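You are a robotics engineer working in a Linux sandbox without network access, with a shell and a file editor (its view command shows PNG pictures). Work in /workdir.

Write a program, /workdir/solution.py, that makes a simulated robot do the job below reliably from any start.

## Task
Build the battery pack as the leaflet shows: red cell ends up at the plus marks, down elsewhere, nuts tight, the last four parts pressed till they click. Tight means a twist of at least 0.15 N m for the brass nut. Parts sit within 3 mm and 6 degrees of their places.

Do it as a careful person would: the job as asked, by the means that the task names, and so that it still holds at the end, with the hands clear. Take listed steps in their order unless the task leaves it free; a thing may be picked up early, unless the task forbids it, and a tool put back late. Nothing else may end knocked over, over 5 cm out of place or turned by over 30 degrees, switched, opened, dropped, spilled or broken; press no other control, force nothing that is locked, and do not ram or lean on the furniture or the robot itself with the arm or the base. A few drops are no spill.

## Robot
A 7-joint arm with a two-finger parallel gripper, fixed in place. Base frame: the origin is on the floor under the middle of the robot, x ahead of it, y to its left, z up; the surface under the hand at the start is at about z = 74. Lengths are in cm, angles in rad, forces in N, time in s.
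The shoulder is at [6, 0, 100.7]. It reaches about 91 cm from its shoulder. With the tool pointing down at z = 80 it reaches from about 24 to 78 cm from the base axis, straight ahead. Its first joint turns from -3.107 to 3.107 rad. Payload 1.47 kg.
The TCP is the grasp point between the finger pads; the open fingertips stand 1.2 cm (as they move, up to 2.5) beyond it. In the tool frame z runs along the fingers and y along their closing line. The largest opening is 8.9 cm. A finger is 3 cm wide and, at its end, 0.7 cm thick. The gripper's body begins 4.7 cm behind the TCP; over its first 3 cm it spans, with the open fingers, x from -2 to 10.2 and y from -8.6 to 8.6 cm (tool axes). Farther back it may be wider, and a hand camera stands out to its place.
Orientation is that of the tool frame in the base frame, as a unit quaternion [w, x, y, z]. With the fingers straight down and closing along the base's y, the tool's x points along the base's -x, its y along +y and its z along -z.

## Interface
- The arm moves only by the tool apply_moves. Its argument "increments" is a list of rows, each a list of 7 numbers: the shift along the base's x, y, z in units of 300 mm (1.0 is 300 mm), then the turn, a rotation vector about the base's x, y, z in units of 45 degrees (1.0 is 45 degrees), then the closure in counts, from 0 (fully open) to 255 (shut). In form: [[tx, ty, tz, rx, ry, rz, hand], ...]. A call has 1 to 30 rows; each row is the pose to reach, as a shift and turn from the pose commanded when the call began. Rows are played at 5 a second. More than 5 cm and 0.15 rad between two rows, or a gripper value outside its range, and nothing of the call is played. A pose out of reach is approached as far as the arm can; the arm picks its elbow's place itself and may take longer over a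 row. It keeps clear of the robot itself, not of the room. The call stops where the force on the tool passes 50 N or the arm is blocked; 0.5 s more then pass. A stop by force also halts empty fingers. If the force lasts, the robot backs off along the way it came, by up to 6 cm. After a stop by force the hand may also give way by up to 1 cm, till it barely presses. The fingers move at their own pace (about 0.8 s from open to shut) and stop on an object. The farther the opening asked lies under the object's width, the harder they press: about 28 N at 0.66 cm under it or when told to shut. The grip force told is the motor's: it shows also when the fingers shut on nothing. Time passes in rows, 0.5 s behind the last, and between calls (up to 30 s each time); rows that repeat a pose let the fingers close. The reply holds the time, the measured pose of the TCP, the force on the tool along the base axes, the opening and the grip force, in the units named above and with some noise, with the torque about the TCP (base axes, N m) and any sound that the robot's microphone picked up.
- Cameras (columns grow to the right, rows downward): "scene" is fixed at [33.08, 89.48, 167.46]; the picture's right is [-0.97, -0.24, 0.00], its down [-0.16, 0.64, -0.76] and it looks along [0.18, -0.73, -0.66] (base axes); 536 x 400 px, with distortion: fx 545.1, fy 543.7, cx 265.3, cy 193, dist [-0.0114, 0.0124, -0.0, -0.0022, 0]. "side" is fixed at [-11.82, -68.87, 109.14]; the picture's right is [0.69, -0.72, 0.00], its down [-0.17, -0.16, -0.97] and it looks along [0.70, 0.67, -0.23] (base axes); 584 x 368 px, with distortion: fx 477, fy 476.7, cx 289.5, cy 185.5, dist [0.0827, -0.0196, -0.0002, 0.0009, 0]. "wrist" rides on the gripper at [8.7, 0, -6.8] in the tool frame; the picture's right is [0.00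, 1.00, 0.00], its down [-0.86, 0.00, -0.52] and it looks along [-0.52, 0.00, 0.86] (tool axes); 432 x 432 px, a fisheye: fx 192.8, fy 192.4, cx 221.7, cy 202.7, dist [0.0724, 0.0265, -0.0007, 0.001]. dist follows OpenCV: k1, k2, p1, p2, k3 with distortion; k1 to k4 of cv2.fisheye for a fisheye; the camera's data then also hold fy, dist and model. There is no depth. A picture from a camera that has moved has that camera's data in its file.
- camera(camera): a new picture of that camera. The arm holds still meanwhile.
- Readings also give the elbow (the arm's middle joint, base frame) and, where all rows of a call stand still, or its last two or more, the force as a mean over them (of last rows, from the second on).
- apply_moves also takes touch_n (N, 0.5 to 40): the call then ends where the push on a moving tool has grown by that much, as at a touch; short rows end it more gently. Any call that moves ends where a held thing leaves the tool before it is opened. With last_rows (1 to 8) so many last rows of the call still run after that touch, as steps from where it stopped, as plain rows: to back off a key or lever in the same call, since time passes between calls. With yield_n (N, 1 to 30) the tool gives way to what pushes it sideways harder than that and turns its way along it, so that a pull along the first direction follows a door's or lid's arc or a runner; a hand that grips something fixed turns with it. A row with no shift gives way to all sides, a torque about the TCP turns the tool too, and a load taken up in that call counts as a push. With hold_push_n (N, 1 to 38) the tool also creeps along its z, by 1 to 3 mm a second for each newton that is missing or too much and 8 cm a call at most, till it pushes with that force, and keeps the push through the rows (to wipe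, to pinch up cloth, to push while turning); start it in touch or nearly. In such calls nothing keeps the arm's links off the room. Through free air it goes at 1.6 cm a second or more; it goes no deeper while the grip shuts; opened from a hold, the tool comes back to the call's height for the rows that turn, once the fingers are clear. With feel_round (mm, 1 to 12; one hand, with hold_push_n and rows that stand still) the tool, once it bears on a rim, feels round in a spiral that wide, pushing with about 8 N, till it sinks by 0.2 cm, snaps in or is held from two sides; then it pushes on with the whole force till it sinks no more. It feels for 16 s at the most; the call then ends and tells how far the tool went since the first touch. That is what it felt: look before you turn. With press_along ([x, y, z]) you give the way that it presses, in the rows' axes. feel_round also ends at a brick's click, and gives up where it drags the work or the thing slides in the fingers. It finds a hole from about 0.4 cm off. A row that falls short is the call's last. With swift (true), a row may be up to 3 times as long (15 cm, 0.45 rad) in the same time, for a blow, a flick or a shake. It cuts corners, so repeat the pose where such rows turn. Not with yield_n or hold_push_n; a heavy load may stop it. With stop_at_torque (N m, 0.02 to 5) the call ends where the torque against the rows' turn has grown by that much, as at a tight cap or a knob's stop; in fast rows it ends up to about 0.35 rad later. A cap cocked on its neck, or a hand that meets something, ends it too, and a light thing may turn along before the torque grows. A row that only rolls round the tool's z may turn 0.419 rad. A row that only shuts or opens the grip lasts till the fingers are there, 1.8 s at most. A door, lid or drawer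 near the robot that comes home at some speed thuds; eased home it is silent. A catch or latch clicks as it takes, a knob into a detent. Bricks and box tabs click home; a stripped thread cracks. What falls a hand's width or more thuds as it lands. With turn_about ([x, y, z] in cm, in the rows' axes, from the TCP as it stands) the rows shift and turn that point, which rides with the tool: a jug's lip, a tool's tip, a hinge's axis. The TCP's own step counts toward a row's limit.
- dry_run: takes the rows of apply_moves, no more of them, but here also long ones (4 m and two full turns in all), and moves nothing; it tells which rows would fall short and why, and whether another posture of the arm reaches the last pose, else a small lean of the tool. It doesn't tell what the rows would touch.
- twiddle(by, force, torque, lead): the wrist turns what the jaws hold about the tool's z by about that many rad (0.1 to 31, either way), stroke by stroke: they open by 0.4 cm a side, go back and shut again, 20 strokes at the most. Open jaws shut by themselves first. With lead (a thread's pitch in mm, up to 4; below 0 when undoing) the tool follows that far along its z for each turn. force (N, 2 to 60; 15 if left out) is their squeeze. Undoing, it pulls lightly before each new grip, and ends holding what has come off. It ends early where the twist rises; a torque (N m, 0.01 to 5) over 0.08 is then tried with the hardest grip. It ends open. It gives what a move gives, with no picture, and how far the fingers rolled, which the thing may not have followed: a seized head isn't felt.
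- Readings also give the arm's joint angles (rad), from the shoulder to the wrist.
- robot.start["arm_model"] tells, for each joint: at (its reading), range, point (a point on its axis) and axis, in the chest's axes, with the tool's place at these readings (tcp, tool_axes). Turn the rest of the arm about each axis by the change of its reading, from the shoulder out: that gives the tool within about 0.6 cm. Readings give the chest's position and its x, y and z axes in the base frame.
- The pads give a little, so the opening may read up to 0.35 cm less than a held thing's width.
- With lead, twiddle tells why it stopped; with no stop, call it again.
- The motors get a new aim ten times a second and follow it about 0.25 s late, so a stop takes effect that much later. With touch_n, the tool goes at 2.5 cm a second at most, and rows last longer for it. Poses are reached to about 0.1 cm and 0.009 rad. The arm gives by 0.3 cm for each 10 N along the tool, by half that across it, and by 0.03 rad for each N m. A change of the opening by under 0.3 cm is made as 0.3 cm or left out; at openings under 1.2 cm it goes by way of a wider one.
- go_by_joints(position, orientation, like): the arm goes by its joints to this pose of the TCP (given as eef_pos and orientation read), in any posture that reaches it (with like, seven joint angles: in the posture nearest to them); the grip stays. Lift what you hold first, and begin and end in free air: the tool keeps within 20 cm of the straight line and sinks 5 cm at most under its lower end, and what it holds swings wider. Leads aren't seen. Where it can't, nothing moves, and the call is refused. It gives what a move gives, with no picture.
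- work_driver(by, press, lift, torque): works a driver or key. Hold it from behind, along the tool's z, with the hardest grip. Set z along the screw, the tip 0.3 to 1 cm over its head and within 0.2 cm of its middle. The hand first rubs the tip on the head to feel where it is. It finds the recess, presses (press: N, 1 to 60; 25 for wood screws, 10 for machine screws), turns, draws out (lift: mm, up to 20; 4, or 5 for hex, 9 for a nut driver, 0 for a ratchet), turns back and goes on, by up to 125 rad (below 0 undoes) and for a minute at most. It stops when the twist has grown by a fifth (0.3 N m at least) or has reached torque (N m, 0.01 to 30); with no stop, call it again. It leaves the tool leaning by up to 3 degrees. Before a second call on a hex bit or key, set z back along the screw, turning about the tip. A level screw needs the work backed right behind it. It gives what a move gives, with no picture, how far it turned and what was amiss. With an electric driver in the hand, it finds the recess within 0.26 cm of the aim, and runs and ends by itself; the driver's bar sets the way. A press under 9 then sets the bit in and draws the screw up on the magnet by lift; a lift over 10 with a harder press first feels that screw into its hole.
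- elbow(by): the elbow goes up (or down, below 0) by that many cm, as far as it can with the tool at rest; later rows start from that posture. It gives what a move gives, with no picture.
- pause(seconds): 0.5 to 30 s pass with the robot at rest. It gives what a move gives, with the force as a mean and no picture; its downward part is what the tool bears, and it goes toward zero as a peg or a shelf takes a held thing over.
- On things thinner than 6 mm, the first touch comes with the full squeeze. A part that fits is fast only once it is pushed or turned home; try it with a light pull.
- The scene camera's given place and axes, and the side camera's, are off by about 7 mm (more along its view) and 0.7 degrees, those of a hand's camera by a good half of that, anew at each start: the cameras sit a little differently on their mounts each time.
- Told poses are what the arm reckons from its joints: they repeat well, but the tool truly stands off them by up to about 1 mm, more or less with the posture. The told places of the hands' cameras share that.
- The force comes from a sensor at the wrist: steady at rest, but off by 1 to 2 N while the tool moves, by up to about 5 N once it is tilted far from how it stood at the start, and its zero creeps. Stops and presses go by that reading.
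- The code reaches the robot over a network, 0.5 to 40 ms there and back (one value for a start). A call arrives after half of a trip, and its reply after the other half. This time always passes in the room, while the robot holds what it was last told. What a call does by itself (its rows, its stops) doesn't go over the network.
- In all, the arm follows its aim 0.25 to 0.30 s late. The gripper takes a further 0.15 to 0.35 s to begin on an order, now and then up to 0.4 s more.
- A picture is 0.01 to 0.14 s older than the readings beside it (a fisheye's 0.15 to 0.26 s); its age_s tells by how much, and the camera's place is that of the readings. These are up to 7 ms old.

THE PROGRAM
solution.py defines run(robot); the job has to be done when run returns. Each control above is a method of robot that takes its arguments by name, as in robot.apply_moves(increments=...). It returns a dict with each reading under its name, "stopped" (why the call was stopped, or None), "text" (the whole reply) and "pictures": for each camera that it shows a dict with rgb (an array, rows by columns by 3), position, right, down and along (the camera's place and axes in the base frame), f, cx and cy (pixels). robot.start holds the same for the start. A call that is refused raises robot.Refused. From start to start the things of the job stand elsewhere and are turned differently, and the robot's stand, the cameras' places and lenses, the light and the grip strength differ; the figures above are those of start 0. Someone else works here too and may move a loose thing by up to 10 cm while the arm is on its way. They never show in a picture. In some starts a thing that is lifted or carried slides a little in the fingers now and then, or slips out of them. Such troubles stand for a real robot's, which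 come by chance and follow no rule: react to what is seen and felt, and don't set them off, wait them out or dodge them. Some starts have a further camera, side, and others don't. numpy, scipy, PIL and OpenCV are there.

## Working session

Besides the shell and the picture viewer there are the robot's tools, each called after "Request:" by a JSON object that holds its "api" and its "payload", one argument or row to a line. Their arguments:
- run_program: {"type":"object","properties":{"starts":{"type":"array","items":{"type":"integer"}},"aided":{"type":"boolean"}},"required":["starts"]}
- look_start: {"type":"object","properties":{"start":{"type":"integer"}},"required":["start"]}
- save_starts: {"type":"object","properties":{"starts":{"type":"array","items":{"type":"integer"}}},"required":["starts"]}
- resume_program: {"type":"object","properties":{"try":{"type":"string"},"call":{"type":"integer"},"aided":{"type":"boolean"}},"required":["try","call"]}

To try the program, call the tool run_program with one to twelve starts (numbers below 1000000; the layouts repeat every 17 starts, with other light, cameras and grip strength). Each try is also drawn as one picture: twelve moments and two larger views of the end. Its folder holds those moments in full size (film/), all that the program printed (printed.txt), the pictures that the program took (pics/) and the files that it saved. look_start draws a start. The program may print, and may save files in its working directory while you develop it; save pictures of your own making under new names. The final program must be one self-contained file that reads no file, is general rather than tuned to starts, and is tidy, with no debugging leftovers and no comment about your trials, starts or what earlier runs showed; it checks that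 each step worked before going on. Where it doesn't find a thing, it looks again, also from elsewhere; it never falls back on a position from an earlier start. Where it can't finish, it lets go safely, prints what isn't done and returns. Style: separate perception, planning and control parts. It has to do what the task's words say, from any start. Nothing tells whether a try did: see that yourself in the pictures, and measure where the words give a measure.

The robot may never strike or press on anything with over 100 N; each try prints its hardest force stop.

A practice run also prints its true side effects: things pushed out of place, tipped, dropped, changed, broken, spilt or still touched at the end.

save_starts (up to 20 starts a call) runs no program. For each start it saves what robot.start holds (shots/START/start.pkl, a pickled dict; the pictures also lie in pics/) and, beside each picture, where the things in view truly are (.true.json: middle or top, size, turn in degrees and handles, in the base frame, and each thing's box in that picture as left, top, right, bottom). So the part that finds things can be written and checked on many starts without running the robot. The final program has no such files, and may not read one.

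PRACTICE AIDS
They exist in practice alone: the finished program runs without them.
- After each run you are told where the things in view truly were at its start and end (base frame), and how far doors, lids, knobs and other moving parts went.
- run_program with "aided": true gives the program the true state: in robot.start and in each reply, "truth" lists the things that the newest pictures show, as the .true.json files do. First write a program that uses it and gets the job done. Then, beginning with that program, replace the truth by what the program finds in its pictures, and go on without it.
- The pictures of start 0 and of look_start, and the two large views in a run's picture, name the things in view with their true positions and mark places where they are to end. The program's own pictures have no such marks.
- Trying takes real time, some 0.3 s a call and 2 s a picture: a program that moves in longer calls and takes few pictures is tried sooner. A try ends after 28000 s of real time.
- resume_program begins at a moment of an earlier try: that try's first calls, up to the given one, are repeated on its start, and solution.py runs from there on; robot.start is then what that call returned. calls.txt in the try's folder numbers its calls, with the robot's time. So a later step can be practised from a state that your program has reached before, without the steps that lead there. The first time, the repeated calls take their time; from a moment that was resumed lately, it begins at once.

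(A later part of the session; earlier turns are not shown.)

```bash
cd /workdir && cat src/50_arm.py src/60_hand.py
```

```text
# ======================================================================================================
# Control: the arm
# ======================================================================================================


class Trouble(Exception):
    """A step did not go as planned."""


class Missing(Exception):
    """A part is nowhere to be found."""


def closure_for(opening):
    return int(np.clip(round((9.0 - opening) / 0.0356), 0, 255)) if opening else 255


class Arm:
    """Moves to absolute poses and keeps the newest readings."""

    def __init__(self, robot):
        self.robot = robot
        self.mount = Mount()
        self.closure = 0
        self.clicks = 0
        self.note(robot.start)

    def note(self, reading):
        w, x, y, z = reading["orientation"]
        self.tool = pose(reading["eef_pos"], Rotation.from_quat([x, y, z, w]).as_matrix())
        self.opening = reading["gripper_width"]
        self.force = vec(*reading["contact_force"])
        self.joints = vec(*reading["joint angles"])
        self.clicks += any(sound in str(reading.get("heard")) for sound in ("snap", "click"))
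        return reading

    def call(self, control, **arguments):
        try:
            return self.note(getattr(self.robot, control)(**arguments))
        except self.robot.Refused as refusal:
            raise Trouble(f"{control} was refused: {refusal}") from refusal

    def play(self, changes, **options):
        """One call with rows of shift and turn; returns why it stopped, or None."""
        rows = [[*(c[:3] / 30).tolist(), *(c[3:] / (np.pi / 4)).tolist(), self.closure] for c in changes]
        return self.call("apply_moves", increments=rows, **options)["stopped"]

    def follow(self, waypoints, step=3.0, **options):
        """Go through the waypoints in straight lines, `step` cm a row; returns whether a touch ended that."""
        poses = subdivide([self.tool, *waypoints], step, 0.13)
        while poses:
            rows = subdivide([self.tool, *poses[:25]], 4.5, 0.145)
            stopped = self.play([difference(T, self.tool) for T in rows], **options)
            if stopped and "as much as was asked" in stopped:
                return True
            if stopped or (apart(rows[-1], self.tool) > (0.7, 0.05)).any():
                raise Trouble(stopped or "the arm fell short of its aim")
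            poses = poses[25:]
        return False

    def feel_to(self, T, step=0.1):
        """Go slowly toward a pose; returns whether something was touched on the way."""
        return self.follow([T], step, touch_n=4)

    def settle(self, T):
        """Take out the small error that is left after a move."""
        for _ in range(3):
            if (apart(T, self.tool) < (0.055, 0.006)).all():
                return
            self.follow([T])

    def take_posture(self, joints):
        """Bring the joints as near to these angles as the tool's present pose allows."""
        x, y, z, w = Rotation.from_matrix(self.tool[:3, :3]).as_quat().tolist()
        self.call("go_by_joints", position=self.tool[:3, 3].tolist(), orientation=[w, x, y, z], like=joints.tolist())

    def set_opening(self, opening):
        if closure_for(opening) != self.closure:
            self.closure = closure_for(opening)
            self.play([np.zeros(6)])

    def press(self, line, limit=42):
        """Push straight down from a touch till something clicks or the force reaches the limit, and ease off.

        Under load the arm gives sideways too, so each step steers the tool back onto the pose `line`.
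        """
        clicks, rest, start = self.clicks, self.force, self.tool
        drift, total = np.zeros(6), np.zeros(6)
        for count in range(16):
            load = self.force - rest
            if self.clicks > clicks or norm(load) > limit - 1.5:
                break
            error = (difference(line, self.tool) + np.r_[0.02 * load, 0, 0, 0]) * (1, 1, 0, 1, 1, 1)
            step = error + drift - np.r_[Z * min(0.35, 0.05 * (limit - norm(load))), 0, 0, 0]
            drift, total = drift + 0.5 * error * (count > 0), total + step
            if self.play([step]):
                return
        self.play([(difference(self.tool, start) - total) * share for share in (0.25, 0.5, 0.75, 1)])

    def twiddle(self, angle, torque):
        reply = self.call("twiddle", by=float(np.clip(angle, 0.1, 31)), force=15 if torque < 0.08 else 40,
                          torque=torque, lead=10 * THREAD_PITCH)
        self.closure = closure_for(self.opening)
        return reply

    def withdraw(self):
        """Take the hand up and clear of the work."""
        with contextlib.suppress(Trouble):
            self.follow([moved(self.tool, Z * 12)])
            self.set_opening(FULL_OPENING)

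    def look(self):
        self.call("pause", seconds=0.5)
        view = View(self.robot.camera(camera="wrist")["pictures"]["wrist"], self.mount, opening=round(self.opening, 2))
        view.tool = view.told @ inv(CAMERA_IN_TOOL)
        return view


# ======================================================================================================
# Control: looking around
# ======================================================================================================


class Lookout:
    """Takes the hand camera where it is needed, and keeps the scene up to date."""

    def __init__(self, arm, reach):
        self.arm, self.reach = arm, reach
        self.scene = self.planner = None

    def travel(self, goal, load=np.zeros((0, 3))):
        """Go over everything to above a pose; `load` holds the points of what is carried, in the tool's frame.

        As long as nothing is known of the bench, the goal has to lie high over it.
        """
        arm = self.arm
        if self.planner:
            fingers = finger_points(round(min(arm.opening, FULL_OPENING - GRIP_GAP), 1))
            way = self.planner.route(arm.tool, arm.joints[6], goal, np.vstack([fingers, load]))
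        else:
            way = self.reach.way(moved(arm.tool, Z * max(0, goal[2, 3] - arm.tool[2, 3])), arm.joints[6], goal)
        arm.follow(way, 4.0)

    def unwind(self):
        """The first and third joint can wind up against each other, which shortens the reach; undo that."""
        bearing, radius, *_, spin = self.reach.stance(self.arm.tool)
        if abs(self.arm.joints[2]) > 0.6:
            spin = np.clip(spin, -2, 2)
            self.travel(self.reach.tool(bearing, np.clip(radius, 45, 55), NOMINAL_BENCH + 28, spin=spin))
            with contextlib.suppress(Trouble):
                self.arm.take_posture(vec(bearing, 0.2, 0, 1.7, 0, 1.3, -spin))

    def look_from(self, tools):
        views = []
        for tool in tools:
            self.travel(tool)
            views.append(self.arm.look())
        return views

    def sweep(self, holder):
        """Pictures of the whole bench around the holder."""
        bearing, height = self.reach.bearing(holder[:3, 3]), holder[2, 3] + 30
        return self.look_from(self.reach.tool(bearing + aside, radius, height, lean=lean)
                              for radius, lean, span in ((43, 0.12, -0.75), (56, 0.3, 0.7), (72, 0.35, -0.55))
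                              for aside in np.linspace(span, -span, 5))

    def circle(self, holder):
        """Pictures of the holder from all round."""
        tools = []
        for spin, tilt, height in ((0, 0, 24), (2.3, 0.3, 18), (0.8, 0.3, 17), (-0.8, 0, 17), (-2.3, 0.3, 17)):
            rotation = downward(self.reach.bearing(holder[:3, 3]) + spin) @ rot(Y * tilt)
            sight, camera = rotation @ vec(-0.35, 0, 0.93), rotation @ CAMERA_IN_TOOL[:3, 3]
            tools.append(pose(apply(holder, Z * 3) + sight * (height - 3 + camera[2]) / sight[2] - camera, rotation))
        return self.look_from(tools)

    def holder_guesses(self):
        """Yield where the hand camera sees the holder; it looks where the fixed cameras point to, then all round."""
        hints = [spot_holder(View(picture, Mount())) for name, picture in self.arm.robot.start["pictures"].items()
                 if name != "wrist"]
        bearings = [self.reach.bearing(hint[:3, 3]) + vec(-0.4, 0.4, 0) for hint in hints if hint is not None]
        bearings.append(self.reach.bearing(self.arm.tool[:3, 3]) + vec(0, 0.5, 1, -0.5, -1))
        for bearing in np.concatenate(bearings):
            self.travel(self.reach.tool(bearing, 45, NOMINAL_BENCH + 30, lean=0.15))
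            guess = confirm_holder(self.arm.look())
            if guess is not None:
                yield guess

    def find_holder(self):
        """Find the holder, calibrate the hand camera on it, and take stock of the bench."""
        self.unwind()
        for guess in self.holder_guesses():
            views = self.sweep(guess)
            close = self.circle(guess)
            for holder in itertools.chain(map(confirm_holder, close), [guess]):
                if holder is not None:
                    holder = calibrate(close + views, holder)
                    if rate_shape(close, HOLDER, holder).score > 0.65:
                        self.scene = Scene(holder)
                        self.planner = Planner(self.scene, self.reach)
                        return self.scene.survey(close + views)
        raise Trouble("the holder was not found")

    def look_for(self, kind):
        """Take stock of the bench anew, and then look closely at whatever resembles a missing part."""
        scene, known = self.scene, self.scene.loose(kind)
        self.unwind()
        scene.survey(self.sweep(scene.holder))
        for part in scene.loose(kind):
            if part not in known:
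                self.examine(part)
        spots = [hint.middle for hint in scene.hints if hint.kind is kind][:6] + [scene.holder[:3, 3]]
        for index, spot in enumerate(spots):
            if scene.lacks(kind) and all(norm((spot - earlier)[:2]) > 4 for earlier in spots[:index]):
                self.inspect(spot)

    def examine(self, part):
        """Look closely at a part before it is taken; returns whether it is still there."""
        if part in self.scene.parts:
            self.inspect(part.middle, part)
            part.suspect = part.score < part.kind.sure
        return part in self.scene.parts

    def inspect(self, point, doubted=None, around=6):
        """Look at a point from close by and all round; a `doubted` part is searched for afresh."""
        self.unwind()
        views = self.look_from(self.planner.outlooks(point, vec(-2, 0, 2) * np.copysign(1, self.arm.joints[6])))
        if norm(point[:2] - self.scene.holder[:2, 3]) < 8:
            self.scene.follow_holder(views)
        if doubted is not None:
            self.scene.reconsider(views, doubted)
        self.scene.update(views, point, around, 15)


# ======================================================================================================
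# Control: handling parts
# ======================================================================================================


class Handler:
    """Carries, inserts, presses and screws."""

    def __init__(self, lookout):
        self.lookout, self.arm, self.scene = lookout, lookout.arm, lookout.scene

    def transfer(self, part, plan):
        """Carry out a plan, and look at what came of it."""
        try:
            held = self.pick(part, plan)
            self.scene.parts.remove(part)
            try:
                self.place(part, held, plan.goal, plan.seat)
            except Trouble:
                if self.holds(plan.width):
                    self.put_back(part, held)
                raise
        finally:
            self.let_go()
        self.lookout.inspect(part.middle)

    def holds(self, width):
        """Whether the fingers are shut on a thing of this width; a thin one sinks deeper into the pads."""
        return self.arm.closure == 255 and -0.3 < width - self.arm.opening < (0.3 if width > 1 else 0.45)

    def pick(self, part, plan):
        """Grip a part. Returns its pose in the tool's frame."""
        arm = self.arm
        arm.set_opening(plan.width + GRIP_GAP)
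        standoff = moved(plan.pick, 2.5 * way_out(plan.pick))
        self.lookout.travel(standoff)
        if not arm.feel_to(standoff, 0.5):
            now = glance(arm.look(), part, self.scene.things(part))
            if now.count > 15 and (now.score < 0.3 or apart(now.pose, part.pose)[0] > 0.5):
                raise Trouble(f"the {part.kind.name} has moved")
            if arm.feel_to(plan.pick, 0.25):
                arm.follow([moved(arm.tool, 0.06 * Z)])
        tips = apply(arm.tool, finger_points(plan.width)[:TIP_POINTS])
        held = inv(arm.tool) @ part.pose
        held[1, 3] = (inv(plan.pick) @ part.pose)[1, 3]
        if apart(arm.tool, plan.pick)[0] < 0.35:
            arm.set_opening(0)
        if not self.holds(plan.width):
            self.scene.bumps.append(tips)
            raise Trouble(f"the fingers did not get hold of the {part.kind.name}")
        self.scene.bumps.clear()
        return held

    def place(self, part, held, goal, seat):
        """Bring the held part to the goal, allowing for how it slides in the fingers."""
        arm, width = self.arm, self.arm.opening
        slide = grip_depth(part.kind, held, width)
        above = moved(goal, Z * (max(1.5, 0.5 + slide) + (seat.mouth - seat.release if seat else 1))) @ inv(held)
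        self.lookout.travel(above, apply(moved(held, Z * slide), part.kind.shape.points))
        arm.feel_to(above, 0.5)
        for count, radius in ((1, 0), (1, 0), (6, 0.17), (10, 0.34)):
            now = fit_in_hand(arm.look(), part.kind, held)
            if not self.holds(width):
                raise Trouble(f"the {part.kind.name} has slipped out of the fingers")
            tools = moved(goal @ inv(now), about(Z, np.arange(count) * 2 * np.pi / count) @ X * radius)
            if any(self.insert(tool, seat) if seat else self.set_down(tool) for tool in tools):
                part.pose = moved(arm.tool @ now, -Z * (seat.drop if seat else 0))
                return self.scene.parts.append(part)
        raise Trouble(f"the {part.kind.name} does not go in")

    def put_back(self, part, held):
        """Set the held part down where it came from or, failing that, right where the hand is."""
        width = self.arm.opening
        try:
            self.place(part, held, part.pose, None)
        except Trouble:
            if self.holds(width):
                self.arm.feel_to(moved(self.arm.tool, Z * (self.scene.bench - self.arm.tool[2, 3])), 0.4)

    def set_down(self, tool):
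        """Lower the tool to a pose, or till the part stands on something."""
        if not self.arm.feel_to(moved(tool, Z * 2.1), 0.5):
            self.arm.settle(moved(tool, Z * 2.1))
            self.arm.feel_to(moved(tool, -Z * 0.15), 0.15)
        return True

    def insert(self, tool, seat):
        """Lower the tool to a pose; if the part lands on the seat's rim, lift it again and return False."""
        arm, height = self.arm, seat.mouth - seat.release
        above = moved(tool, Z * min(height + 0.4, arm.tool[2, 3] - tool[2, 3]))
        if not arm.feel_to(above, 0.4):
            arm.settle(above)
        if arm.feel_to(moved(tool, -Z * 0.1), 0.1 if height < 3 else 0.2) and seat.push:
            arm.press(arm.tool, seat.push)
        short = arm.tool[2, 3] - tool[2, 3]
        if short > 0.27:
            arm.follow([moved(arm.tool, Z * (0.4 + max(height - short, 0) * bool(seat.push)))])
        return short <= 0.27

    def let_go(self):
        if self.arm.closure == 255:
            self.arm.set_opening(self.arm.opening + GRIP_GAP)
        self.arm.follow([moved(self.arm.tool, 2.5 * way_out(self.arm.tool))], 1.0)

    def reach_down(self, point, opening):
        """Bring the fingertips to just over a point of the pack; returns the tool's pose with them at that point."""
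        self.arm.set_opening(opening)
        tool = pose(point + Z * finger_reach(opening), downward(heading(self.scene.holder[:3, 1])))
        self.lookout.travel(tool)
        if self.arm.feel_to(moved(tool, Z * 1.3), 0.5):
            raise Trouble("something is in the way over the pack")
        self.arm.settle(moved(tool, Z * 1.3))
        return tool

    def press(self, point):
        """Press a point with the shut fingers; returns whether something clicked."""
        clicks = self.arm.clicks
        tool = self.reach_down(point, 0)
        if self.arm.feel_to(moved(tool, -Z * 0.8), 0.15):
            self.arm.press(tool)
        self.arm.follow([moved(tool, Z * 2.5)], 1.0)
        return self.arm.clicks > clicks

    def screw(self, nut, angle, torque):
        """Turn a nut down for one spell, by `angle` at most; returns how far it went and whether it met the torque."""
        tool = self.reach_down(nut.middle - Z * 0.35, 3.3)
        if self.arm.feel_to(tool, 0.25) and self.arm.tool[2, 3] > tool[2, 3] + 0.3:
            raise Trouble("the fingers do not get down beside the nut")
        reply = self.arm.twiddle(angle, torque)
        self.let_go()
        return reply["fingers rolled"], "torque asked for" in str(reply["stopped"])
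```

```bash
cd /workdir && cat src/00_head.py src/10_kit.py
```

```text
"""Builds the battery pack of the leaflet: cells, contact plate, nuts, circuit board, case, cap and fuse.

The file has five parts: geometry, the shapes of the kit, perception, planning and control.
Lengths are in cm, angles in rad, forces in N; poses are 4 x 4 matrices in the robot's base frame.
"""
import contextlib
import functools
import itertools
from dataclasses import dataclass, replace

import cv2
import numpy as np
from numpy.linalg import inv, norm
from scipy.spatial.transform import Rotation

# ======================================================================================================
# Geometry
# ======================================================================================================

X, Y, Z = np.eye(3)


def vec(*values):
    return np.array(values, float)


def unit(v):
    return v / (norm(v, axis=-1, keepdims=True) + 1e-12)


def wrap(angle):
    return (angle + np.pi) % (2 * np.pi) - np.pi


def rot(rotvec):
    rotvec = np.array(rotvec, float)
    return Rotation.from_rotvec(rotvec.reshape(-1, 3)).as_matrix().reshape(*rotvec.shape, 3)


def rotvec_of(matrix):
    return Rotation.from_matrix(matrix).as_rotvec()


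def about(axis, angles):
    """Rotation matrices about an axis, one for each angle."""
    return rot(np.multiply.outer(angles, axis))


def pose(position=(0, 0, 0), rotation=np.eye(3)):
    T = np.zeros(np.broadcast_shapes(np.shape(position)[:-1], rotation.shape[:-2]) + (4, 4))
    T[..., :3, :3], T[..., :3, 3], T[..., 3, 3] = rotation, position, 1
    return T


def turn(axis, angles):
    return pose(rotation=about(axis, angles))


def apply(T, points):
    """Points moved by a pose, or by each pose of a stack."""
    if T.ndim == 2:
        return np.asarray(points, float) @ T[:3, :3].T + T[:3, 3]
    return points @ T[..., :3, :3].swapaxes(-1, -2) + T[..., None, :3, 3]


def moved(T, shift=(0, 0, 0), rotvec=(0, 0, 0)):
    """T shifted along, and turned in place about, the base's axes."""
    return pose(T[..., :3, 3] + shift, rot(rotvec) @ T[..., :3, :3])


def difference(T, start):
    """Shift and rotation vector that take `start` to T."""
    return np.r_[T[:3, 3] - start[:3, 3], rotvec_of(T[:3, :3] @ start[:3, :3].T)]


def apart(T, other):
    """The distance and the angle between two poses."""
    return norm(difference(T, other).reshape(2, 3), axis=1)


def angle_between(a, b):
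    return np.arctan2(norm(np.cross(a, b), axis=-1), (a * b).sum(-1))


def swing(a, b):
    """Rotation vector of the shortest turn from direction a to direction b."""
    return unit(np.cross(a, b)) * angle_between(a, b)[..., None]


def heading(v):
    return np.arctan2(v[..., 1], v[..., 0])


def middle_of(points):
    return (points.min(0) + points.max(0)) / 2


def spaced(low, high, step):
    return np.linspace(low, high, max(2, int(np.ceil((high - low) / step)) + 1))


class Box:
    """A block along its owner's axes. `look` names its colour; without one it is not searched for."""

    def __init__(self, x, y, z, look=None):
        spans = [(-s / 2, s / 2) if np.isscalar(s) else sorted(s) for s in (x, y, z)]
        self.low, self.high = np.array(spans, float).T
        self.look, self.flat = look, (self.low == self.high).any()

    def outline(self, eye, step):
        """Points of the outline seen from `eye`, with the directions along it and out of it.

        Edges beside a face that shows as a mere sliver are left out, as the picture blurs the two sides together.
        """
        facing = [eye < self.low, eye > self.high]
        ends = [self.low, self.high]
        rows = [np.zeros((0, 9))]
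        for k, a, b in itertools.product(range(3), (0, 1), (0, 1)):
            i, j = (k + 1) % 3, (k + 2) % 3
            length = self.high[k] - self.low[k]
            count = int(length / step)
            if facing[a][i] != facing[b][j] and count:
                edge = np.zeros((count, 9))
                edge[:, k] = self.low[k] + length * (np.arange(count) + 1) / (count + 1)
                edge[:, [i, j, 3 + k, 6 + i, 6 + j]] = ends[a][i], ends[b][j], 1, 2 * a - 1, 2 * b - 1
                face, across = (i, j) if facing[a][i] else (j, i)
                breadth = (self.high - self.low)[across] * np.abs(unit(eye - edge[:, :3])[:, face]) / step
                rows.append(edge[(breadth < 0.25) | (breadth > 1.4)])
        return np.vstack(rows)

    def hides(self, eye, points):
        way = points - eye
        way[np.abs(way) < 1e-9] = 1e-9
        margin = np.minimum(0.01, (self.high - self.low) / 2)
        a, b = (self.low + margin - eye) / way, (self.high - margin - eye) / way
        enter, leave = np.minimum(a, b).max(1), np.maximum(a, b).min(1)
        return (enter < leave) & (enter < 1) & (leave > 0)

    def distance(self, points):
        beyond = np.maximum(self.low - points, points - self.high)
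        return norm(np.maximum(beyond, 0), axis=-1) + np.minimum(beyond.max(-1), 0)

    def surface(self, step):
        grid = np.stack(np.meshgrid(*[spaced(a, b, step) for a, b in zip(self.low, self.high)]), -1).reshape(-1, 3)
        return grid[self.distance(grid) > -1e-6]


class Rod:
    """A cylinder along its owner's z; with no length it is a disc that is seen from the `side` only."""

    def __init__(self, diameter, z, look=None, at=(0, 0), side=1):
        self.radius, self.at, self.look, self.side = diameter / 2, vec(*at), look, side
        self.flat = np.isscalar(z)
        self.z = (z, z) if self.flat else sorted(z)

    def outline(self, eye, step):
        count = max(10, int(2 * np.pi * self.radius / step))
        angles = np.arange(count) * 2 * np.pi / count
        radial = np.c_[np.cos(angles), np.sin(angles), np.zeros(count)]
        axis = vec(*self.at, 0)
        rim = axis + self.radius * radial
        if self.flat:
            disc = np.c_[rim + self.z[0] * Z, np.cross(Z, radial), radial]
            return disc[unit(eye - disc[:, :3])[:, 2] * self.side > 0.3]
        wall_seen = ((eye - rim) * radial).sum(1) > 0
        rows = []
        for z, sign in zip(self.z, (-1, 1)):
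            edge = np.c_[rim + z * Z, np.cross(Z, radial), radial + sign * Z]
            rows.append(edge[wall_seen != ((eye[2] - z) * sign > 0)])
        away = norm(eye[:2] - self.at)
        if away > self.radius:
            heights = spaced(*self.z, step / unit(vec(away, eye[2] - np.mean(self.z)))[0])[1:-1]
            for sign in (-1, 1):
                out = rot(Z * (heading(eye - axis) + sign * np.arccos(self.radius / away)))[:, 0]
                line = np.tile(np.r_[axis + self.radius * out, Z, out], (len(heights), 1))
                line[:, 2] = heights
                rows.append(line)
        return np.vstack(rows)

    def hides(self, eye, points):
        if self.flat:
            return np.zeros(len(points), bool)
        way = points - eye
        way[np.abs(way) < 1e-9] = 1e-9
        off = eye[:2] - self.at
        square, along = (way[:, :2] ** 2).sum(1), way[:, :2] @ off
        root = np.sqrt(np.maximum(along ** 2 - square * (off @ off - (self.radius - 0.01) ** 2), 0))
        a, b = (self.z[0] + 0.01 - eye[2]) / way[:, 2], (self.z[1] - 0.01 - eye[2]) / way[:, 2]
        enter = np.maximum((-along - root) / square, np.minimum(a, b))
        leave = np.minimum((-along + root) / square, np.maximum(a, b))
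        return (enter < leave) & (enter < 1) & (leave > 0)

    def distance(self, points):
        across = norm(points[..., :2] - self.at, axis=-1) - self.radius
        along = np.maximum(self.z[0] - points[..., 2], points[..., 2] - self.z[1])
        return np.hypot(np.maximum(across, 0), np.maximum(along, 0)) + np.minimum(np.maximum(across, along), 0)

    def surface(self, step):
        angles = spaced(0, 2 * np.pi, min(0.8, step / self.radius))[:-1]
        ring = self.at + self.radius * np.c_[np.cos(angles), np.sin(angles)]
        rings = [np.c_[ring, np.full(len(ring), z)] for z in spaced(*self.z, step)]
        return np.vstack(rings + [[[*self.at, z] for z in self.z]])


class Shape:
    """A rigid thing made of boxes and rods."""

    def __init__(self, *solids):
        self.solids = solids
        self.points = np.vstack([s.surface(0.7) for s in solids])
        self.middle = middle_of(self.points)
        self.radius = norm(self.points - self.middle, axis=1).max()

    def fine_points(self):
        return np.vstack([s.surface(0.15) for s in self.solids])

    def hides(self, eye, points):
        return np.any([s.hides(eye, points) for s in self.solids], axis=0)

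    def distance(self, points):
        return np.min([s.distance(points) for s in self.solids], axis=0)

    def outline(self, eye, step):
        """The unhidden outline rows of all coloured solids, and the index of the solid of each row."""
        parts = [(i, s.outline(eye, step)) for i, s in enumerate(self.solids) if s.look]
        rows = np.vstack([r for _, r in parts])
        owner = np.concatenate([np.full(len(r), i) for i, r in parts])
        free = ~self.hides(eye, rows[:, :3])
        return rows[free], owner[free]


# ======================================================================================================
# The shapes of the hand and of the kit
# ======================================================================================================

FULL_OPENING = 8.87
GRIP_GAP = 1.1
CAMERA_IN_TOOL = pose((8.626, 0.043, -6.747), rot((-0.426, -0.426, 1.5283)))


def finger_reach(opening):
    """How far the fingertips stand beyond the TCP; they swing on links of 5.5 cm."""
    return float(np.sqrt(5.5 ** 2 - (opening / 2 - 0.9) ** 2) - 3.0)


def finger_pair(x, y, z, look=None):
    return [Box(x, (side * y[0], side * y[1]), z, look) for side in (-1, 1)]


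@functools.cache
def finger_pads(opening):
    """The pads as the hand camera sees them; the plain boxes mask where they meet their links."""
    half, tip = opening / 2 + 0.035, finger_reach(opening) - 0.1
    return Shape(*finger_pair(3.0, (half, half + 0.74), (tip - 3.3, tip), "dark"),
                 *finger_pair(4.0, (half + 0.4, half + 2), (-6, tip - 1.9)),
                 *finger_pair(4.0, (half - 0.5, half + 2), (-6, tip - 3.1)))


@functools.cache
def hand_screen(opening):
    """What the hand hides from its own camera, with a small margin."""
    half, tip = opening / 2, finger_reach(opening)
    return Shape(Box(8, 12, (-14, -4.9)),
                 *finger_pair(3.4, (half - 0.05, half + 0.9), (tip - 4.5, tip + 0.15)),
                 *finger_pair(2.2, (half, half + 1.8), (tip - 4.5, tip - 1.5)),
                 *finger_pair(3.4, (half - 1.0, half + 2.8), (-6, tip - 4.0)),
                 *finger_pair(2.0, (0, half + 7), (-8, tip - 5.6)))


@functools.cache
def finger_points(width):
    """Points around the room that the fingers take as they shut on a thing of this width, the tips first."""
    inner, outer, tip = width / 2 + 0.15, (width + GRIP_GAP) / 2, finger_reach(width)
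    solids = [(box, 0.5) for box in finger_pair(3.0, (inner, outer + 0.75), (tip - 4, tip))]
    solids += [(box, 0.6) for box in finger_pair(1.8, (outer + 0.9, outer + 1.45), (tip - 4, tip - 1.05))]
    solids += [(box, 1.0) for box in finger_pair(2.9, (inner - 0.6, outer + 2.6), (-4.7, tip - 4))]
    points = np.vstack([box.surface(step) for box, step in solids])
    return points[np.argsort(-points[:, 2], kind="stable")]


HAND_BODY = np.vstack([solid.surface(1.8) for solid in (
    Box(5.2, 15, (-12, -4.7)), Box((2.6, 7.2), 2, (-14, -9)), Box((7.2, 11), 3.2, (-10.2, -6.2)),
    Box((-7.5, 4.5), 9, (-24, -12)))])

POCKETS = [(2.35 * column, y) for y in (1.3, -1.3) for column in range(-2, 3)]
STUDS = [(-6.6, 0), (6.6, 0)]

# The holder's frame lies on the bench: x to the right as seen from the front, y to the back.
HOLDER_TOP = Shape(Box(16.15, 5.5, (1.7, 3.1)), *[Rod(2.07, 3.1, "dark", at) for at in POCKETS],
                   *[Rod(0.5, (3.1, 9.45), "grey", at) for at in STUDS])
HOLDER = Shape(*HOLDER_TOP.solids, Box(22.9, 10.8, (0, 0.85)), Box(20.9, 8.9, (0.85, 1.68)),
               Box(16.9, 6.2, (1.7, 1.7), "grey"))
RACK_HOLE = Shape(Rod(3.2, (0, 2.5)))
CELL = Shape(Rod(1.76, (-3.25, 1.95), "blue"), Rod(1.76, (1.95, 3.18), "red"),
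             Rod(0.67, 3.2, "white"), Rod(1.47, -3.25, "bright", side=-1))
PLATE = Shape(Box(15.38, 4.89, (0, 0.6), "white"), *[Rod(0.66, 0.6, "dark", at) for at in STUDS],
              *[Rod(0.6, (0.6, 1.7), at=(x, 0)) for x in (-3.3, 3.3)])
NUT = Shape(Rod(2.22, (-0.38, 0.75), "yellow"), Rod(1.2, (-0.72, -0.38), "yellow"),
            Rod(0.62, 0.75, "dark"), Rod(0.62, -0.72, "dark", side=-1))
BOARD = Shape(Box(8.2, 4.02, (0, 0.2), "green"), Box(2.9, 2.0, (0.2, 1.3)), Box(2.88, 1.98, (1.3, 1.3), "bright"),
              *[Box((x - 0.33, x + 0.33), (y - 0.33, y + 0.33), (0.2, 0.2), "red")
                for x in (-3.5, 3.5) for y in (-1.4, 1.4)])
CASE = Shape(Box(16.63, 5.95, (0, 8.63), "green"), Box((-0.46, 2.86), 2.34, (8.63, 10.02), "black"),
             Box((-6.78, -3.22), 1.58, (8.63, 10.0), "black"))
CAP = Shape(Box(4.0, 3.03, (0, 1.62), "red"))
FUSE = Shape(Box(2.88, 0.85, (1.22, 3.36), "yellow"),
             *[Box((x - 0.42, x + 0.42), 0.1, (0.02, 1.21), "grey") for x in (-0.8, 0.8)])


@dataclass(eq=False)
class Pinch:
    """Two opposite faces that the fingers can take: those of a box, which may be turned, across one of its axes."""
    box: Box
    axis: int
    cost: float = 0.0
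    rotvec: tuple = (0, 0, 0)

    @property
    def width(self):
        return float((self.box.high - self.box.low)[self.axis])


@dataclass(eq=False)
class Kind:
    name: str
    count: int
    shape: Shape
    colours: tuple          # the colours that it is found by, the main one first
    rests: list             # the orientations in which it can stand or lie
    wobble: float           # how far it may lean from these
    twins: np.ndarray       # the turns that make no difference to it
    pinches: list
    flips: tuple = ()       # the turns, in units of pi, after which it looks nearly, but not quite, the same
    sure: float = 0.72      # how well it fits from close by, unlike things that only resemble it

    @property
    def flat(self):
        return bool(np.ptp(self.body[:, 2]) < 1)

    def paint(self):
        """For each of its colours, grey and black included, the points of the surface that have it."""
        solids = {c: [s for s in self.shape.solids if s.look == c] for c in (*self.colours, "grey", "black")}
        return {colour: np.vstack([s.surface(self.shape.radius / 4) for s in group])
                for colour, group in solids.items() if group}

    def body(self):
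        """The points of the surface that it is found by."""
        return np.vstack([self.paint[colour] for colour in self.colours])


UPRIGHT, PROPPED, LYING = about(X, vec(0, 0.7, np.pi / 2))
ROLLING = about(Y, np.pi / 2)
ONE_WAY, TWO_WAYS, ALL_ROUND = (turn(Z, np.arange(n) * 2 * np.pi / n) for n in (1, 2, 24))

KINDS = {kind.name: kind for kind in (
    Kind("case", 1, CASE, ("green",), [UPRIGHT, LYING], 0.06, ONE_WAY,
         [Pinch(Box(5, 6.0, (4.5, 8.65)), 1), Pinch(Box((-0.5, 2.9), 2.34, (8.65, 10.05)), 0, 0.5)],
         flips=(X, Y, Z), sure=0.5),
    Kind("plate", 1, PLATE, ("white",), [UPRIGHT], 0.2, TWO_WAYS,
         [Pinch(Box(15.4, 4.93, (-0.1, 0.6)), 1)] +
         [Pinch(Box((x - 0.3, x + 0.3), 0.3, (0.6, 1.7)), 0, 2.5) for x in (-3.3, 3.3)]),
    Kind("board", 1, BOARD, ("green",), [UPRIGHT], 0.2, TWO_WAYS,
         [Pinch(Box(2.82, 2.0, (0.2, 1.3)), k) for k in (0, 1)] + [Pinch(Box(8.2, 4.02, (-0.3, 0.2)), 1, 0.7)] +
         [Pinch(Box(0.8, 3.36, (0.2, 1.3)), 1, 5.0, Z * side * np.pi / 4) for side in (-1, 1)], sure=0.6),
    Kind("cap", 1, CAP, ("red",), [UPRIGHT], 0.1, TWO_WAYS, [Pinch(Box(4.1, 3.07, (0, 1.7)), k) for k in (0, 1)]),
    Kind("fuse", 1, FUSE, ("yellow",), [LYING, UPRIGHT], 0.15, TWO_WAYS,
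         [Pinch(Box(2.92, 0.85, (1.25, 3.35)), k) for k in (0, 1)], flips=(X, Y / 2, -Y / 2)),
    Kind("cell", 10, CELL, ("blue", "red"), [UPRIGHT, ROLLING], 0.02, ALL_ROUND,
         [Pinch(Box(0.6, 1.82, 6.4), 1), Pinch(Box(1.2, 6.5, 1.2), 1, 2.0, X * np.pi / 2)], flips=(X,), sure=0.5),
    Kind("nut", 2, NUT, ("yellow",), [UPRIGHT, ROLLING], 0.04, ALL_ROUND, [Pinch(Box(0.6, 2.22, (-0.6, 0.75)), 1)]))}


@dataclass(eq=False)
class Seat:
    """Where a part belongs. Heights are counted from there."""
    name: str
    kind: Kind
    base: str               # the kind of thing in whose frame the pose is given
    pose: np.ndarray
    mouth: float            # where the part begins to go in
    release: float          # where it is let go
    button: tuple = None    # the point of the part that is pressed till it clicks
    push: float = 0.0       # the force that it takes to get it down to where it is let go
    drop: float = 0.0       # how far it then sinks by itself


def cell_seat(index):
    """The leaflet marks the first, third and fifth pocket of each row with a plus."""
    row, column = divmod(index, 5)
    return Seat(f"cell {column + 1} of the {('back', 'front')[row]} row", KINDS["cell"], "holder",
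                pose((*POCKETS[index], 4.5), about(X, np.pi * (column % 2))), 1.85, 1.3, drop=1.3)


CELL_SEATS = [cell_seat(index) for index in range(10)]
PLATE_SEAT = Seat("the contact plate", KINDS["plate"], "holder", pose(Z * 7.8), 1.7, 0.0)
NUT_SEATS = [Seat(f"the {side} nut", KINDS["nut"], "holder", pose((*at, 9.75)), 0.5, 0.0)
             for side, at in zip(("left", "right"), STUDS)]
CLICK_SEATS = [Seat("the circuit board", KINDS["board"], "plate", pose(Z * 0.88), 0.82, 0.17, (0, 0, 1.3)),
               Seat("the case", KINDS["case"], "holder", pose(Z * 1.94), 8.1, 0.13, (0.3, 0, 10.05)),
               Seat("the cap", KINDS["cap"], "case", pose((1.2, 0, 8.7)), 1.35, 0.21, (0, 0, 1.75)),
               Seat("the fuse", KINDS["fuse"], "case", pose((-5, 0, 8.8)), 1.25, 0.52, (0, 0, 3.35), push=16)]
THREAD_PITCH = 0.1
TIGHT_NUT_HEIGHT = 9.13
TIGHT_TORQUE = 0.21
```

```bash
cd /workdir && cat src/35_scene.py; cat dev/t_plan.py dev/tail.py dev/mk.sh dev/par.sh dev/lg.sh dev/st.py
```

```text
class Scene:
    """What is known of the bench: the holder, the loose and the seated parts, and what else is in the way."""

    CONVINCING = 0.42

    def __init__(self, holder):
        self.holder, self.bench = holder, holder[2, 3]
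        self.raster = Raster(holder, (-58, 58), (-44, 46), 0.2)
        self.parts = []
        self.hints = []         # finds that were too doubtful to count
        self.bumps = []         # where the fingertips were in each failed grip since the last good one
        self.leaflet, self.clutter, self.bare = np.zeros((3, *self.raster.points.shape[:2]), np.float32)

    def loose(self, kind=None):
        return [part for part in self.parts if not part.seated and kind in (None, part.kind)]

    def things(self, without=None):
        return [(HOLDER, self.holder)] + [(p.kind.shape, p.pose) for p in self.parts if p is not without]

    def goal(self, seat):
        bases = {part.kind.name: part.pose for part in self.parts if part.seated}
        base = self.holder if seat.base == "holder" else bases[seat.base]
        return pose(base[:3, 3], about(Z, heading(base[:3, 0]))) @ seat.pose

    def heights(self, without=None):
        """The map of all that stands on the bench; a part that is left out may have something unseen under it."""
        points = np.vstack([apply(T, shape.fine_points) for shape, T in self.things(without)])
        heights = np.maximum(self.leaflet, self.raster.heap(points))
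        raised = without.points[:, 2].min() - self.bench if without and not without.kind.flat else 0
        return np.maximum(heights, self.raster.heap(without.points, 3).clip(0, raised)) if raised > 0.8 else heights

    def covers(self, part):
        """The loose parts that lie over a part."""
        def lies_over(other):
            offsets = other.points[:, None] - part.points
            rises = offsets[norm(offsets[..., :2], axis=-1) < 0.4][:, 2]
            return len(rises) > 3 and rises.mean() > 0.3
        return [other for other in self.loose() if other is not part and lies_over(other)]

    def survey(self, views):
        """Take stock of the whole bench."""
        coarse = Raster(self.raster.frame, (-58, 58), (-44, 46), 0.3)
        cells = coarse.cells(self.raster.points)
        self.leaflet = look_up(leaflet_heights(views, coarse), cells)
        self.hints = []
        self.update(views, self.holder[:3, 3], 100, 42)
        self.clutter = look_up(relief(views, coarse, self.things()), cells)
        self.bare = look_up(colour_votes(views, coarse, "wood", 0), cells)

    def update(self, views, centre, near, far):
        """Follow the loose parts `near` the centre, and search as `far` from it for the missing ones."""
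        for part in self.loose():
            if norm(part.points[:, :2] - centre[:2], axis=1).min() < near:
                self.follow(views, part)
        for method in (search, search_strays):
            kinds = [kind for kind in KINDS.values() if self.lacks(kind)]
            for part in self.candidates(method, views, kinds, centre, far):
                if self.has_room(part):
                    (self.parts if self.lacks(part.kind) and part.score > self.CONVINCING else self.hints).append(part)

    def candidates(self, method, views, kinds, centre, far, without=None):
        """The finds of a search, the likeliest first."""
        raster = Raster(pose((*centre[:2], self.bench), self.holder[:3, :3]), (-far, far), (-far, far), 0.4)
        allowed = look_up(self.leaflet, self.raster.cells(raster.points)) < 1.5
        found = [part for kind in kinds for part in method(views, kind, raster, allowed, self.things(without))]
        return sorted((part for part in found if part.score > 0.2), key=lambda part: -part.score)

    def reconsider(self, views, part):
        """Try whether a part that was seen from afar lies in some quite other way, or is another part of its colour."""
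        known = fit_part(views, part.kind, part.pose, self.bench, self.things(part))
        kinds = [kind for kind in KINDS.values() if kind is part.kind or
                 known.score < 0.7 and kind.colours == part.kind.colours]
        fresh = self.candidates(search, views, kinds, part.middle, 2 * part.kind.shape.radius, part)
        best = max([known, *(p for p in fresh if p.distance(part) < 0)], key=lambda p: p.score)
        if best.kind is part.kind:
            part.pose = best.pose
        else:
            self.parts.remove(part)

    def follow(self, views, part):
        """Bring a part's pose up to date, or forget the part if it is not there."""
        if len(nearest_views(views, part.middle)) < 2:
            return
        now = fit_either_way(views, part.kind, part.pose, self.bench, self.things(part))
        if now.score > self.CONVINCING:
            part.pose, part.score = now.pose, now.score
        elif now.evidence > 25:
            self.parts.remove(part)

    def follow_holder(self, views):
        """The holder has a little play in its jig."""
        fit = fit_shape(views, HOLDER_TOP, self.holder, [0.1, 0.1, 0, 0, 0, 0.01], (3, 2, 2), self.things()[1:])
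        if fit.score > 0.5:
            self.holder = fit.pose

    def lacks(self, kind):
        return sum(part.kind is kind and not part.suspect for part in self.parts) < kind.count

    def has_room(self, part):
        return all(part.distance(other) > (-0.05 if other.kind.colours == part.kind.colours else -0.3)
                   for other in self.parts)

    def part_in(self, seat):
        """The part that sits in a seat the right way round, pushed home or not, or None."""
        goal, kind = self.goal(seat), seat.kind
        for part in self.parts:
            shift = part.pose[:3, 3] - goal[:3, 3]
            if part.kind is kind and norm(shift[:2]) < 0.4 and -0.9 < shift[2] < seat.release + 0.4:
                if min(apart(part.pose @ twin, goal)[1] for twin in kind.twins) < 0.25:
                    return part
        return None
import sys; sys.path.insert(0,'/workdir/dev')
from st import *
def scene_of(name):
    return Try(name).scene(22,'after')[0], reach_of(int(name.split('start')[1]))
def show(R,p,pl):
    if not pl: return 'NONE'
    g=inv(p.pose)@pl.pick; return 'c%.1f w%.1f t%.0f/%.0f s%.0f/%.0f'%(pl.cost,pl.width,np.degrees(angle_between(pl.pick[:3,2],-Z)),np.degrees(angle_between((pl.goal@g)[:3,2],-Z)),R.spare(pl.pick),R.spare(pl.goal@g))
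if __name__=='__main__':
  for s in sys.argv[1:]:
    sc,R=scene_of(s); P=Planner(sc,R); out=[]; t0=time.time()
    for seat in CELL_SEATS+[PLATE_SEAT]+NUT_SEATS+CLICK_SEATS:
        c=[p for p in sc.loose(seat.kind) if seat.kind.name!='cell' or p.pose[2,2]*seat.pose[2,2]>0]
        if seat.base=='case' and sc.lacks(KINDS['case']): continue
        if not c: out.append(seat.kind.name+' MISSING'); continue
        p=min(c,key=lambda p:R.radius(p.middle)); o=seat.kind.name+' '
        for k in range(4):
            pl=P.next_step(p,seat)
            if not pl or pl.seat: break
            o+='stage '+show(R,p,pl)+' > '; p.pose=pl.goal
        if k or not pl or pl.cost>1.8: out.append(o+show(R,p,pl))
        p.pose=sc.goal(seat); p.seated=True
    print(s,'%.0fs'%(time.time()-t0),'; '.join(out))


# ---------------- development logging ----------------
import time as _time, pickle as _pickle, traceback as _tb
np.set_printoptions(precision=2, suppress=True, linewidth=200)
_NM = dict(case='pack case', plate='contact plate', board='circuit board', cap='terminal guard', fuse='blade fuse', cell='battery cell', nut='brass nut')
_S = dict(t=0, n=0, truth=[], ev=[], views=[], t0=_time.time())
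_print = print
def _log(*a):
    with open('log.txt', 'a') as f: _print('%4.0f #%d' % (_S['t'], _S['n']), *a, file=f)
def print(*a):
    _log('PRINT', *a, _S.get('why', '')); _print(str(a[0])[:130])
    _S['tr'] = _S.get('tr', 0) + ('While' in str(a[0]))
    if _S['tr'] == 7: _S['tr'] += 1; raise Missing('dev abort')
def _cmp(kind, T):
    m = apply(T, kind.shape.middle); c = [t for t in _S['truth'] or [] if t['name'] == _NM[kind.name]]
    s = '%s %s t%.0f' % (kind.name, m, np.degrees(angle_between(T[:3, 2], Z)))
    if not c: return s
    t = min(c, key=lambda t: norm(vec(*t['centre']) - m))
    return s + ' err%s dt%.0f' % (m - t['centre'], np.degrees(angle_between(T[:3, 2], Z)) - t['tilt'])
def _wrap(cls, name, after=None, before=None):
    f = getattr(cls, name)
    def g(self, *a, **k):
        if before: before(self, *a, **k)
        r = f(self, *a, **k)
        if after: after(self, r, *a, **k)
        return r
    setattr(cls, name, g)
def _note(self, r, reading):
    _S['t'] = reading['time_s']
    for l in str(reading.get('text')).split('\n'):
        if 'out of reach' in l: _log('  SHORT', l[48:150], self.tool[:3, 3], self.joints)
    if reading.get('heard') or (reading.get('stopped') and 'asked' not in reading['stopped']):
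        _log('  EVENT', reading.get('heard'), str(reading.get('stopped'))[:110], self.tool[:3, 3], self.force, self.opening)
_wrap(Arm, 'note', _note)
_wrap(Arm, 'take_posture', lambda self, r, j: _log('  unwound', _S['j'], self.joints[:3]), lambda self, j: _S.update(j=self.joints[:3]))
def _look(self, v):
    _S['n'] += 1; v.n = _S['n']; _S['views'].append((v.n, v.opening))
_wrap(Arm, 'look', _look)
def _state(sc): return [(p.kind.name, p.pose.copy(), p.score, p.seated) for p in sc.parts]
def _dump(tag, sc, views, extra=None):
    _S['ev'].append((tag, [v.n for v in views], sc.holder, _state(sc), extra))
    _pickle.dump(dict(ev=_S['ev'], views=_S['views'], offset=views[0].mount.offset, gain=views[0].mount.gain,
                      maps=[np.float16(m) for m in (sc.leaflet, sc.clutter, sc.bare)], frame=sc.raster.frame), open('state.pkl', 'wb'))
def _pre(self, views, centre, near, far):
    _S['before'] = list(self.parts); _dump('update', self, views, (centre, near, far))
def _upd(self, r, views, centre, near, far):
    _dump('after', self, views, _S['truth'])
    for p in _S['before']:
        if p not in self.parts: _log('  LOST', _cmp(p.kind, p.pose))
    if far > 30: return _log('survey', ' '.join('%s%.0f' % (p.kind.name[:4], 100 * p.score) for p in self.parts), 'holder', self.holder[:3, 3], 'real %.0f' % (_time.time() - _S['t0']))
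    for p in self.loose():
        if p not in _S['before'] or norm(p.middle[:2] - centre[:2]) < 1.2: _log('  seen' if p in _S['before'] else '  NEW', _cmp(p.kind, p.pose), 's%.2f' % p.score)
_wrap(Scene, 'update', _upd, _pre)
def _tr(self, part, plan, depth=None):
    g = inv(part.pose) @ plan.pick
    _log('transfer' if plan.seat else 'STAGE', part.kind.name, 'c%.1f w%.1f tilt %.0f/%.0f' % (plan.cost, plan.width, np.degrees(angle_between(plan.pick[:3, 2], -Z)), np.degrees(angle_between((plan.goal @ g)[:3, 2], -Z))), 'to', plan.goal[:3, 3], 'real %.0f' % (_time.time() - _S['t0']))
_wrap(Handler, 'transfer', None, _tr)
_fih = fit_in_hand
def fit_in_hand(view, kind, held):
    f = _fih(view, kind, held); _S['ev'].append(('hand', [view.n], kind.name, held, _S['truth']))
    if f is not held: _log('  hand d%s' % difference(f, held), _cmp(kind, view.tool @ f).split('] ', 1)[1], 'w', view.opening)
    return f
_wrap(Handler, 'insert', lambda self, r, tool, depth: _log('  in probes 1 ' if r else '  BLOCKED', difference(self.arm.tool, tool)[:3], self.arm.force))
def _scr(self, r, nut, a, t):
    if _S['truth']: self.arm.look()
    _log('  screw %.1f %.2f' % (a, t), r, [(x['yaw'], x['centre'][2]) for x in _S['truth'] or [] if x['name'] == 'brass nut' and norm(vec(*x['centre']) - nut.middle) < 2])
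_wrap(Handler, 'screw', _scr)
_wrap(Handler, 'press', lambda self, r, p: _log('  press', r))
_wrap(Handler, 'holds', lambda self, r, w: r or _log('  nohold', w, self.arm.opening, self.arm.closure, self.arm.tool[:3, 3]))
_run = run
def run(robot):
    cam = robot.camera
    def camera(**k):
        r = cam(**k); _S['truth'] = r.get('truth'); return r
    class R:
        def __getattr__(self, n): return camera if n == 'camera' else getattr(robot, n)
    try: _run(R())
    except Exception: _log(_tb.format_exc()); raise
    _log('END real %.0f' % (_time.time() - _S['t0']))
#!/bin/sh
# core.py = all of src; solution.py = core + dev logging tail (pass "final" for none)
cd /workdir; cat src/*.py > dev/core.py
if [ "$1" = final ]; then cp dev/core.py solution.py; else cat dev/core.py dev/tail.py > solution.py; fi
#!/bin/sh
# par.sh script args... : two at a time
s=$1; shift; echo "$@" | tr ' ' '\n' | sed 's#runs/##' | OMP_NUM_THREADS=1 xargs -P2 -n1 python $s
#!/bin/sh
# lg.sh try from-pattern [n] : log lines from the pattern on
awk -v p="$2" '$0~p{f=1} f' /workdir/runs/$1/log.txt | grep -v "in probes 1 " | sed 's/ real [0-9]*//; s/  */ /g; s/\[ /[/g' | cut -c1-150 | head -${3:-30}
"""Load a try's state.pkl and pictures."""
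import sys,glob,json,pickle,os,time; sys.path.insert(0,'/workdir/dev')
from core import *
np.set_printoptions(precision=2, suppress=True, linewidth=200)
NM = dict(case='pack case', plate='contact plate', board='circuit board', cap='terminal guard', fuse='blade fuse', cell='battery cell', nut='brass nut')
class Try:
    def __init__(s,name):
        s.dir='/workdir/runs/'+name; s.S=pickle.load(open(s.dir+'/state.pkl','rb')); s.ev=s.S['ev']
        s.mount=Mount(); s.mount.offset=s.S['offset']; s.mount.gain=s.S['gain']
        s.files=sorted([f for f in glob.glob(s.dir+'/pics/*_wrist.png') if not f.endswith('/000_wrist.png')],key=lambda f:int(f.split('/')[-1].split('_')[0]))
        s.op=dict(s.S['views'])
        s.calls=[int(l.split()[0]) for l in open(s.dir+'/calls.txt') if 'camera' in l] if os.path.exists(s.dir+'/calls.txt') else []
    def view(s,n):
        f=s.files[n-1]; p=json.load(open(f[:-4]+'.json')); p['rgb']=cv2.imread(f)[...,::-1]
        v=View(p,s.mount,opening=s.op[n]); v.tool=v.told@inv(CAMERA_IN_TOOL); v.n=n; v.file=f; return v
    def scene(s,n,tag='update'):
        """scene at the last event of that tag whose last picture is <= n, and its views"""
        e=[e for e in s.ev if e[0]==tag and max(e[1])<=n][-1]
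        sc=Scene(s.S['frame']); sc.holder=e[2]; sc.leaflet,sc.clutter,sc.bare=[np.float32(m) for m in s.S['maps']]
        sc.parts=[Part(KINDS[k],P,c,seated=se) for k,P,c,se in e[3]]
        return sc,[s.view(i) for i in e[1]],e[4]
def crop(v,point,r=60,things=(),scale=3):
    im=cv2.resize(cv2.imread(v.file),None,fx=scale,fy=scale,interpolation=cv2.INTER_CUBIC)
    for sh,T in things:
        rows,_=sh.outline(apply(inv(T),v.eye),0.25); P=apply(T,rows[:,:3]); P=P[v.sees(P)]
        for q in v.project(P): cv2.circle(im,tuple(np.int32((q+.5)*scale)),1,(0,255,0),-1)
    c=(v.project(point)+.5)*scale
    return cv2.getRectSubPix(im,(2*r*scale,2*r*scale),tuple(map(float,c)))
from mont import mont
def mapim(sc):
    h=sc.heights(); im=np.dstack([np.clip(sc.bare*120,0,255),np.clip(sc.clutter*80,0,255),np.clip((h>0)*70+h*7,0,255)]).astype(np.uint8); return im[::-1].copy()
def reach_of(n): return Reach(pickle.load(open(f'/workdir/shots/{n%17}/start.pkl','rb')))
Part.__repr__=lambda p:'%s%s t%.0f s%.2f'%(p.kind.name,p.middle,np.degrees(angle_between(p.pose[:3,2],Z)),p.score)
```

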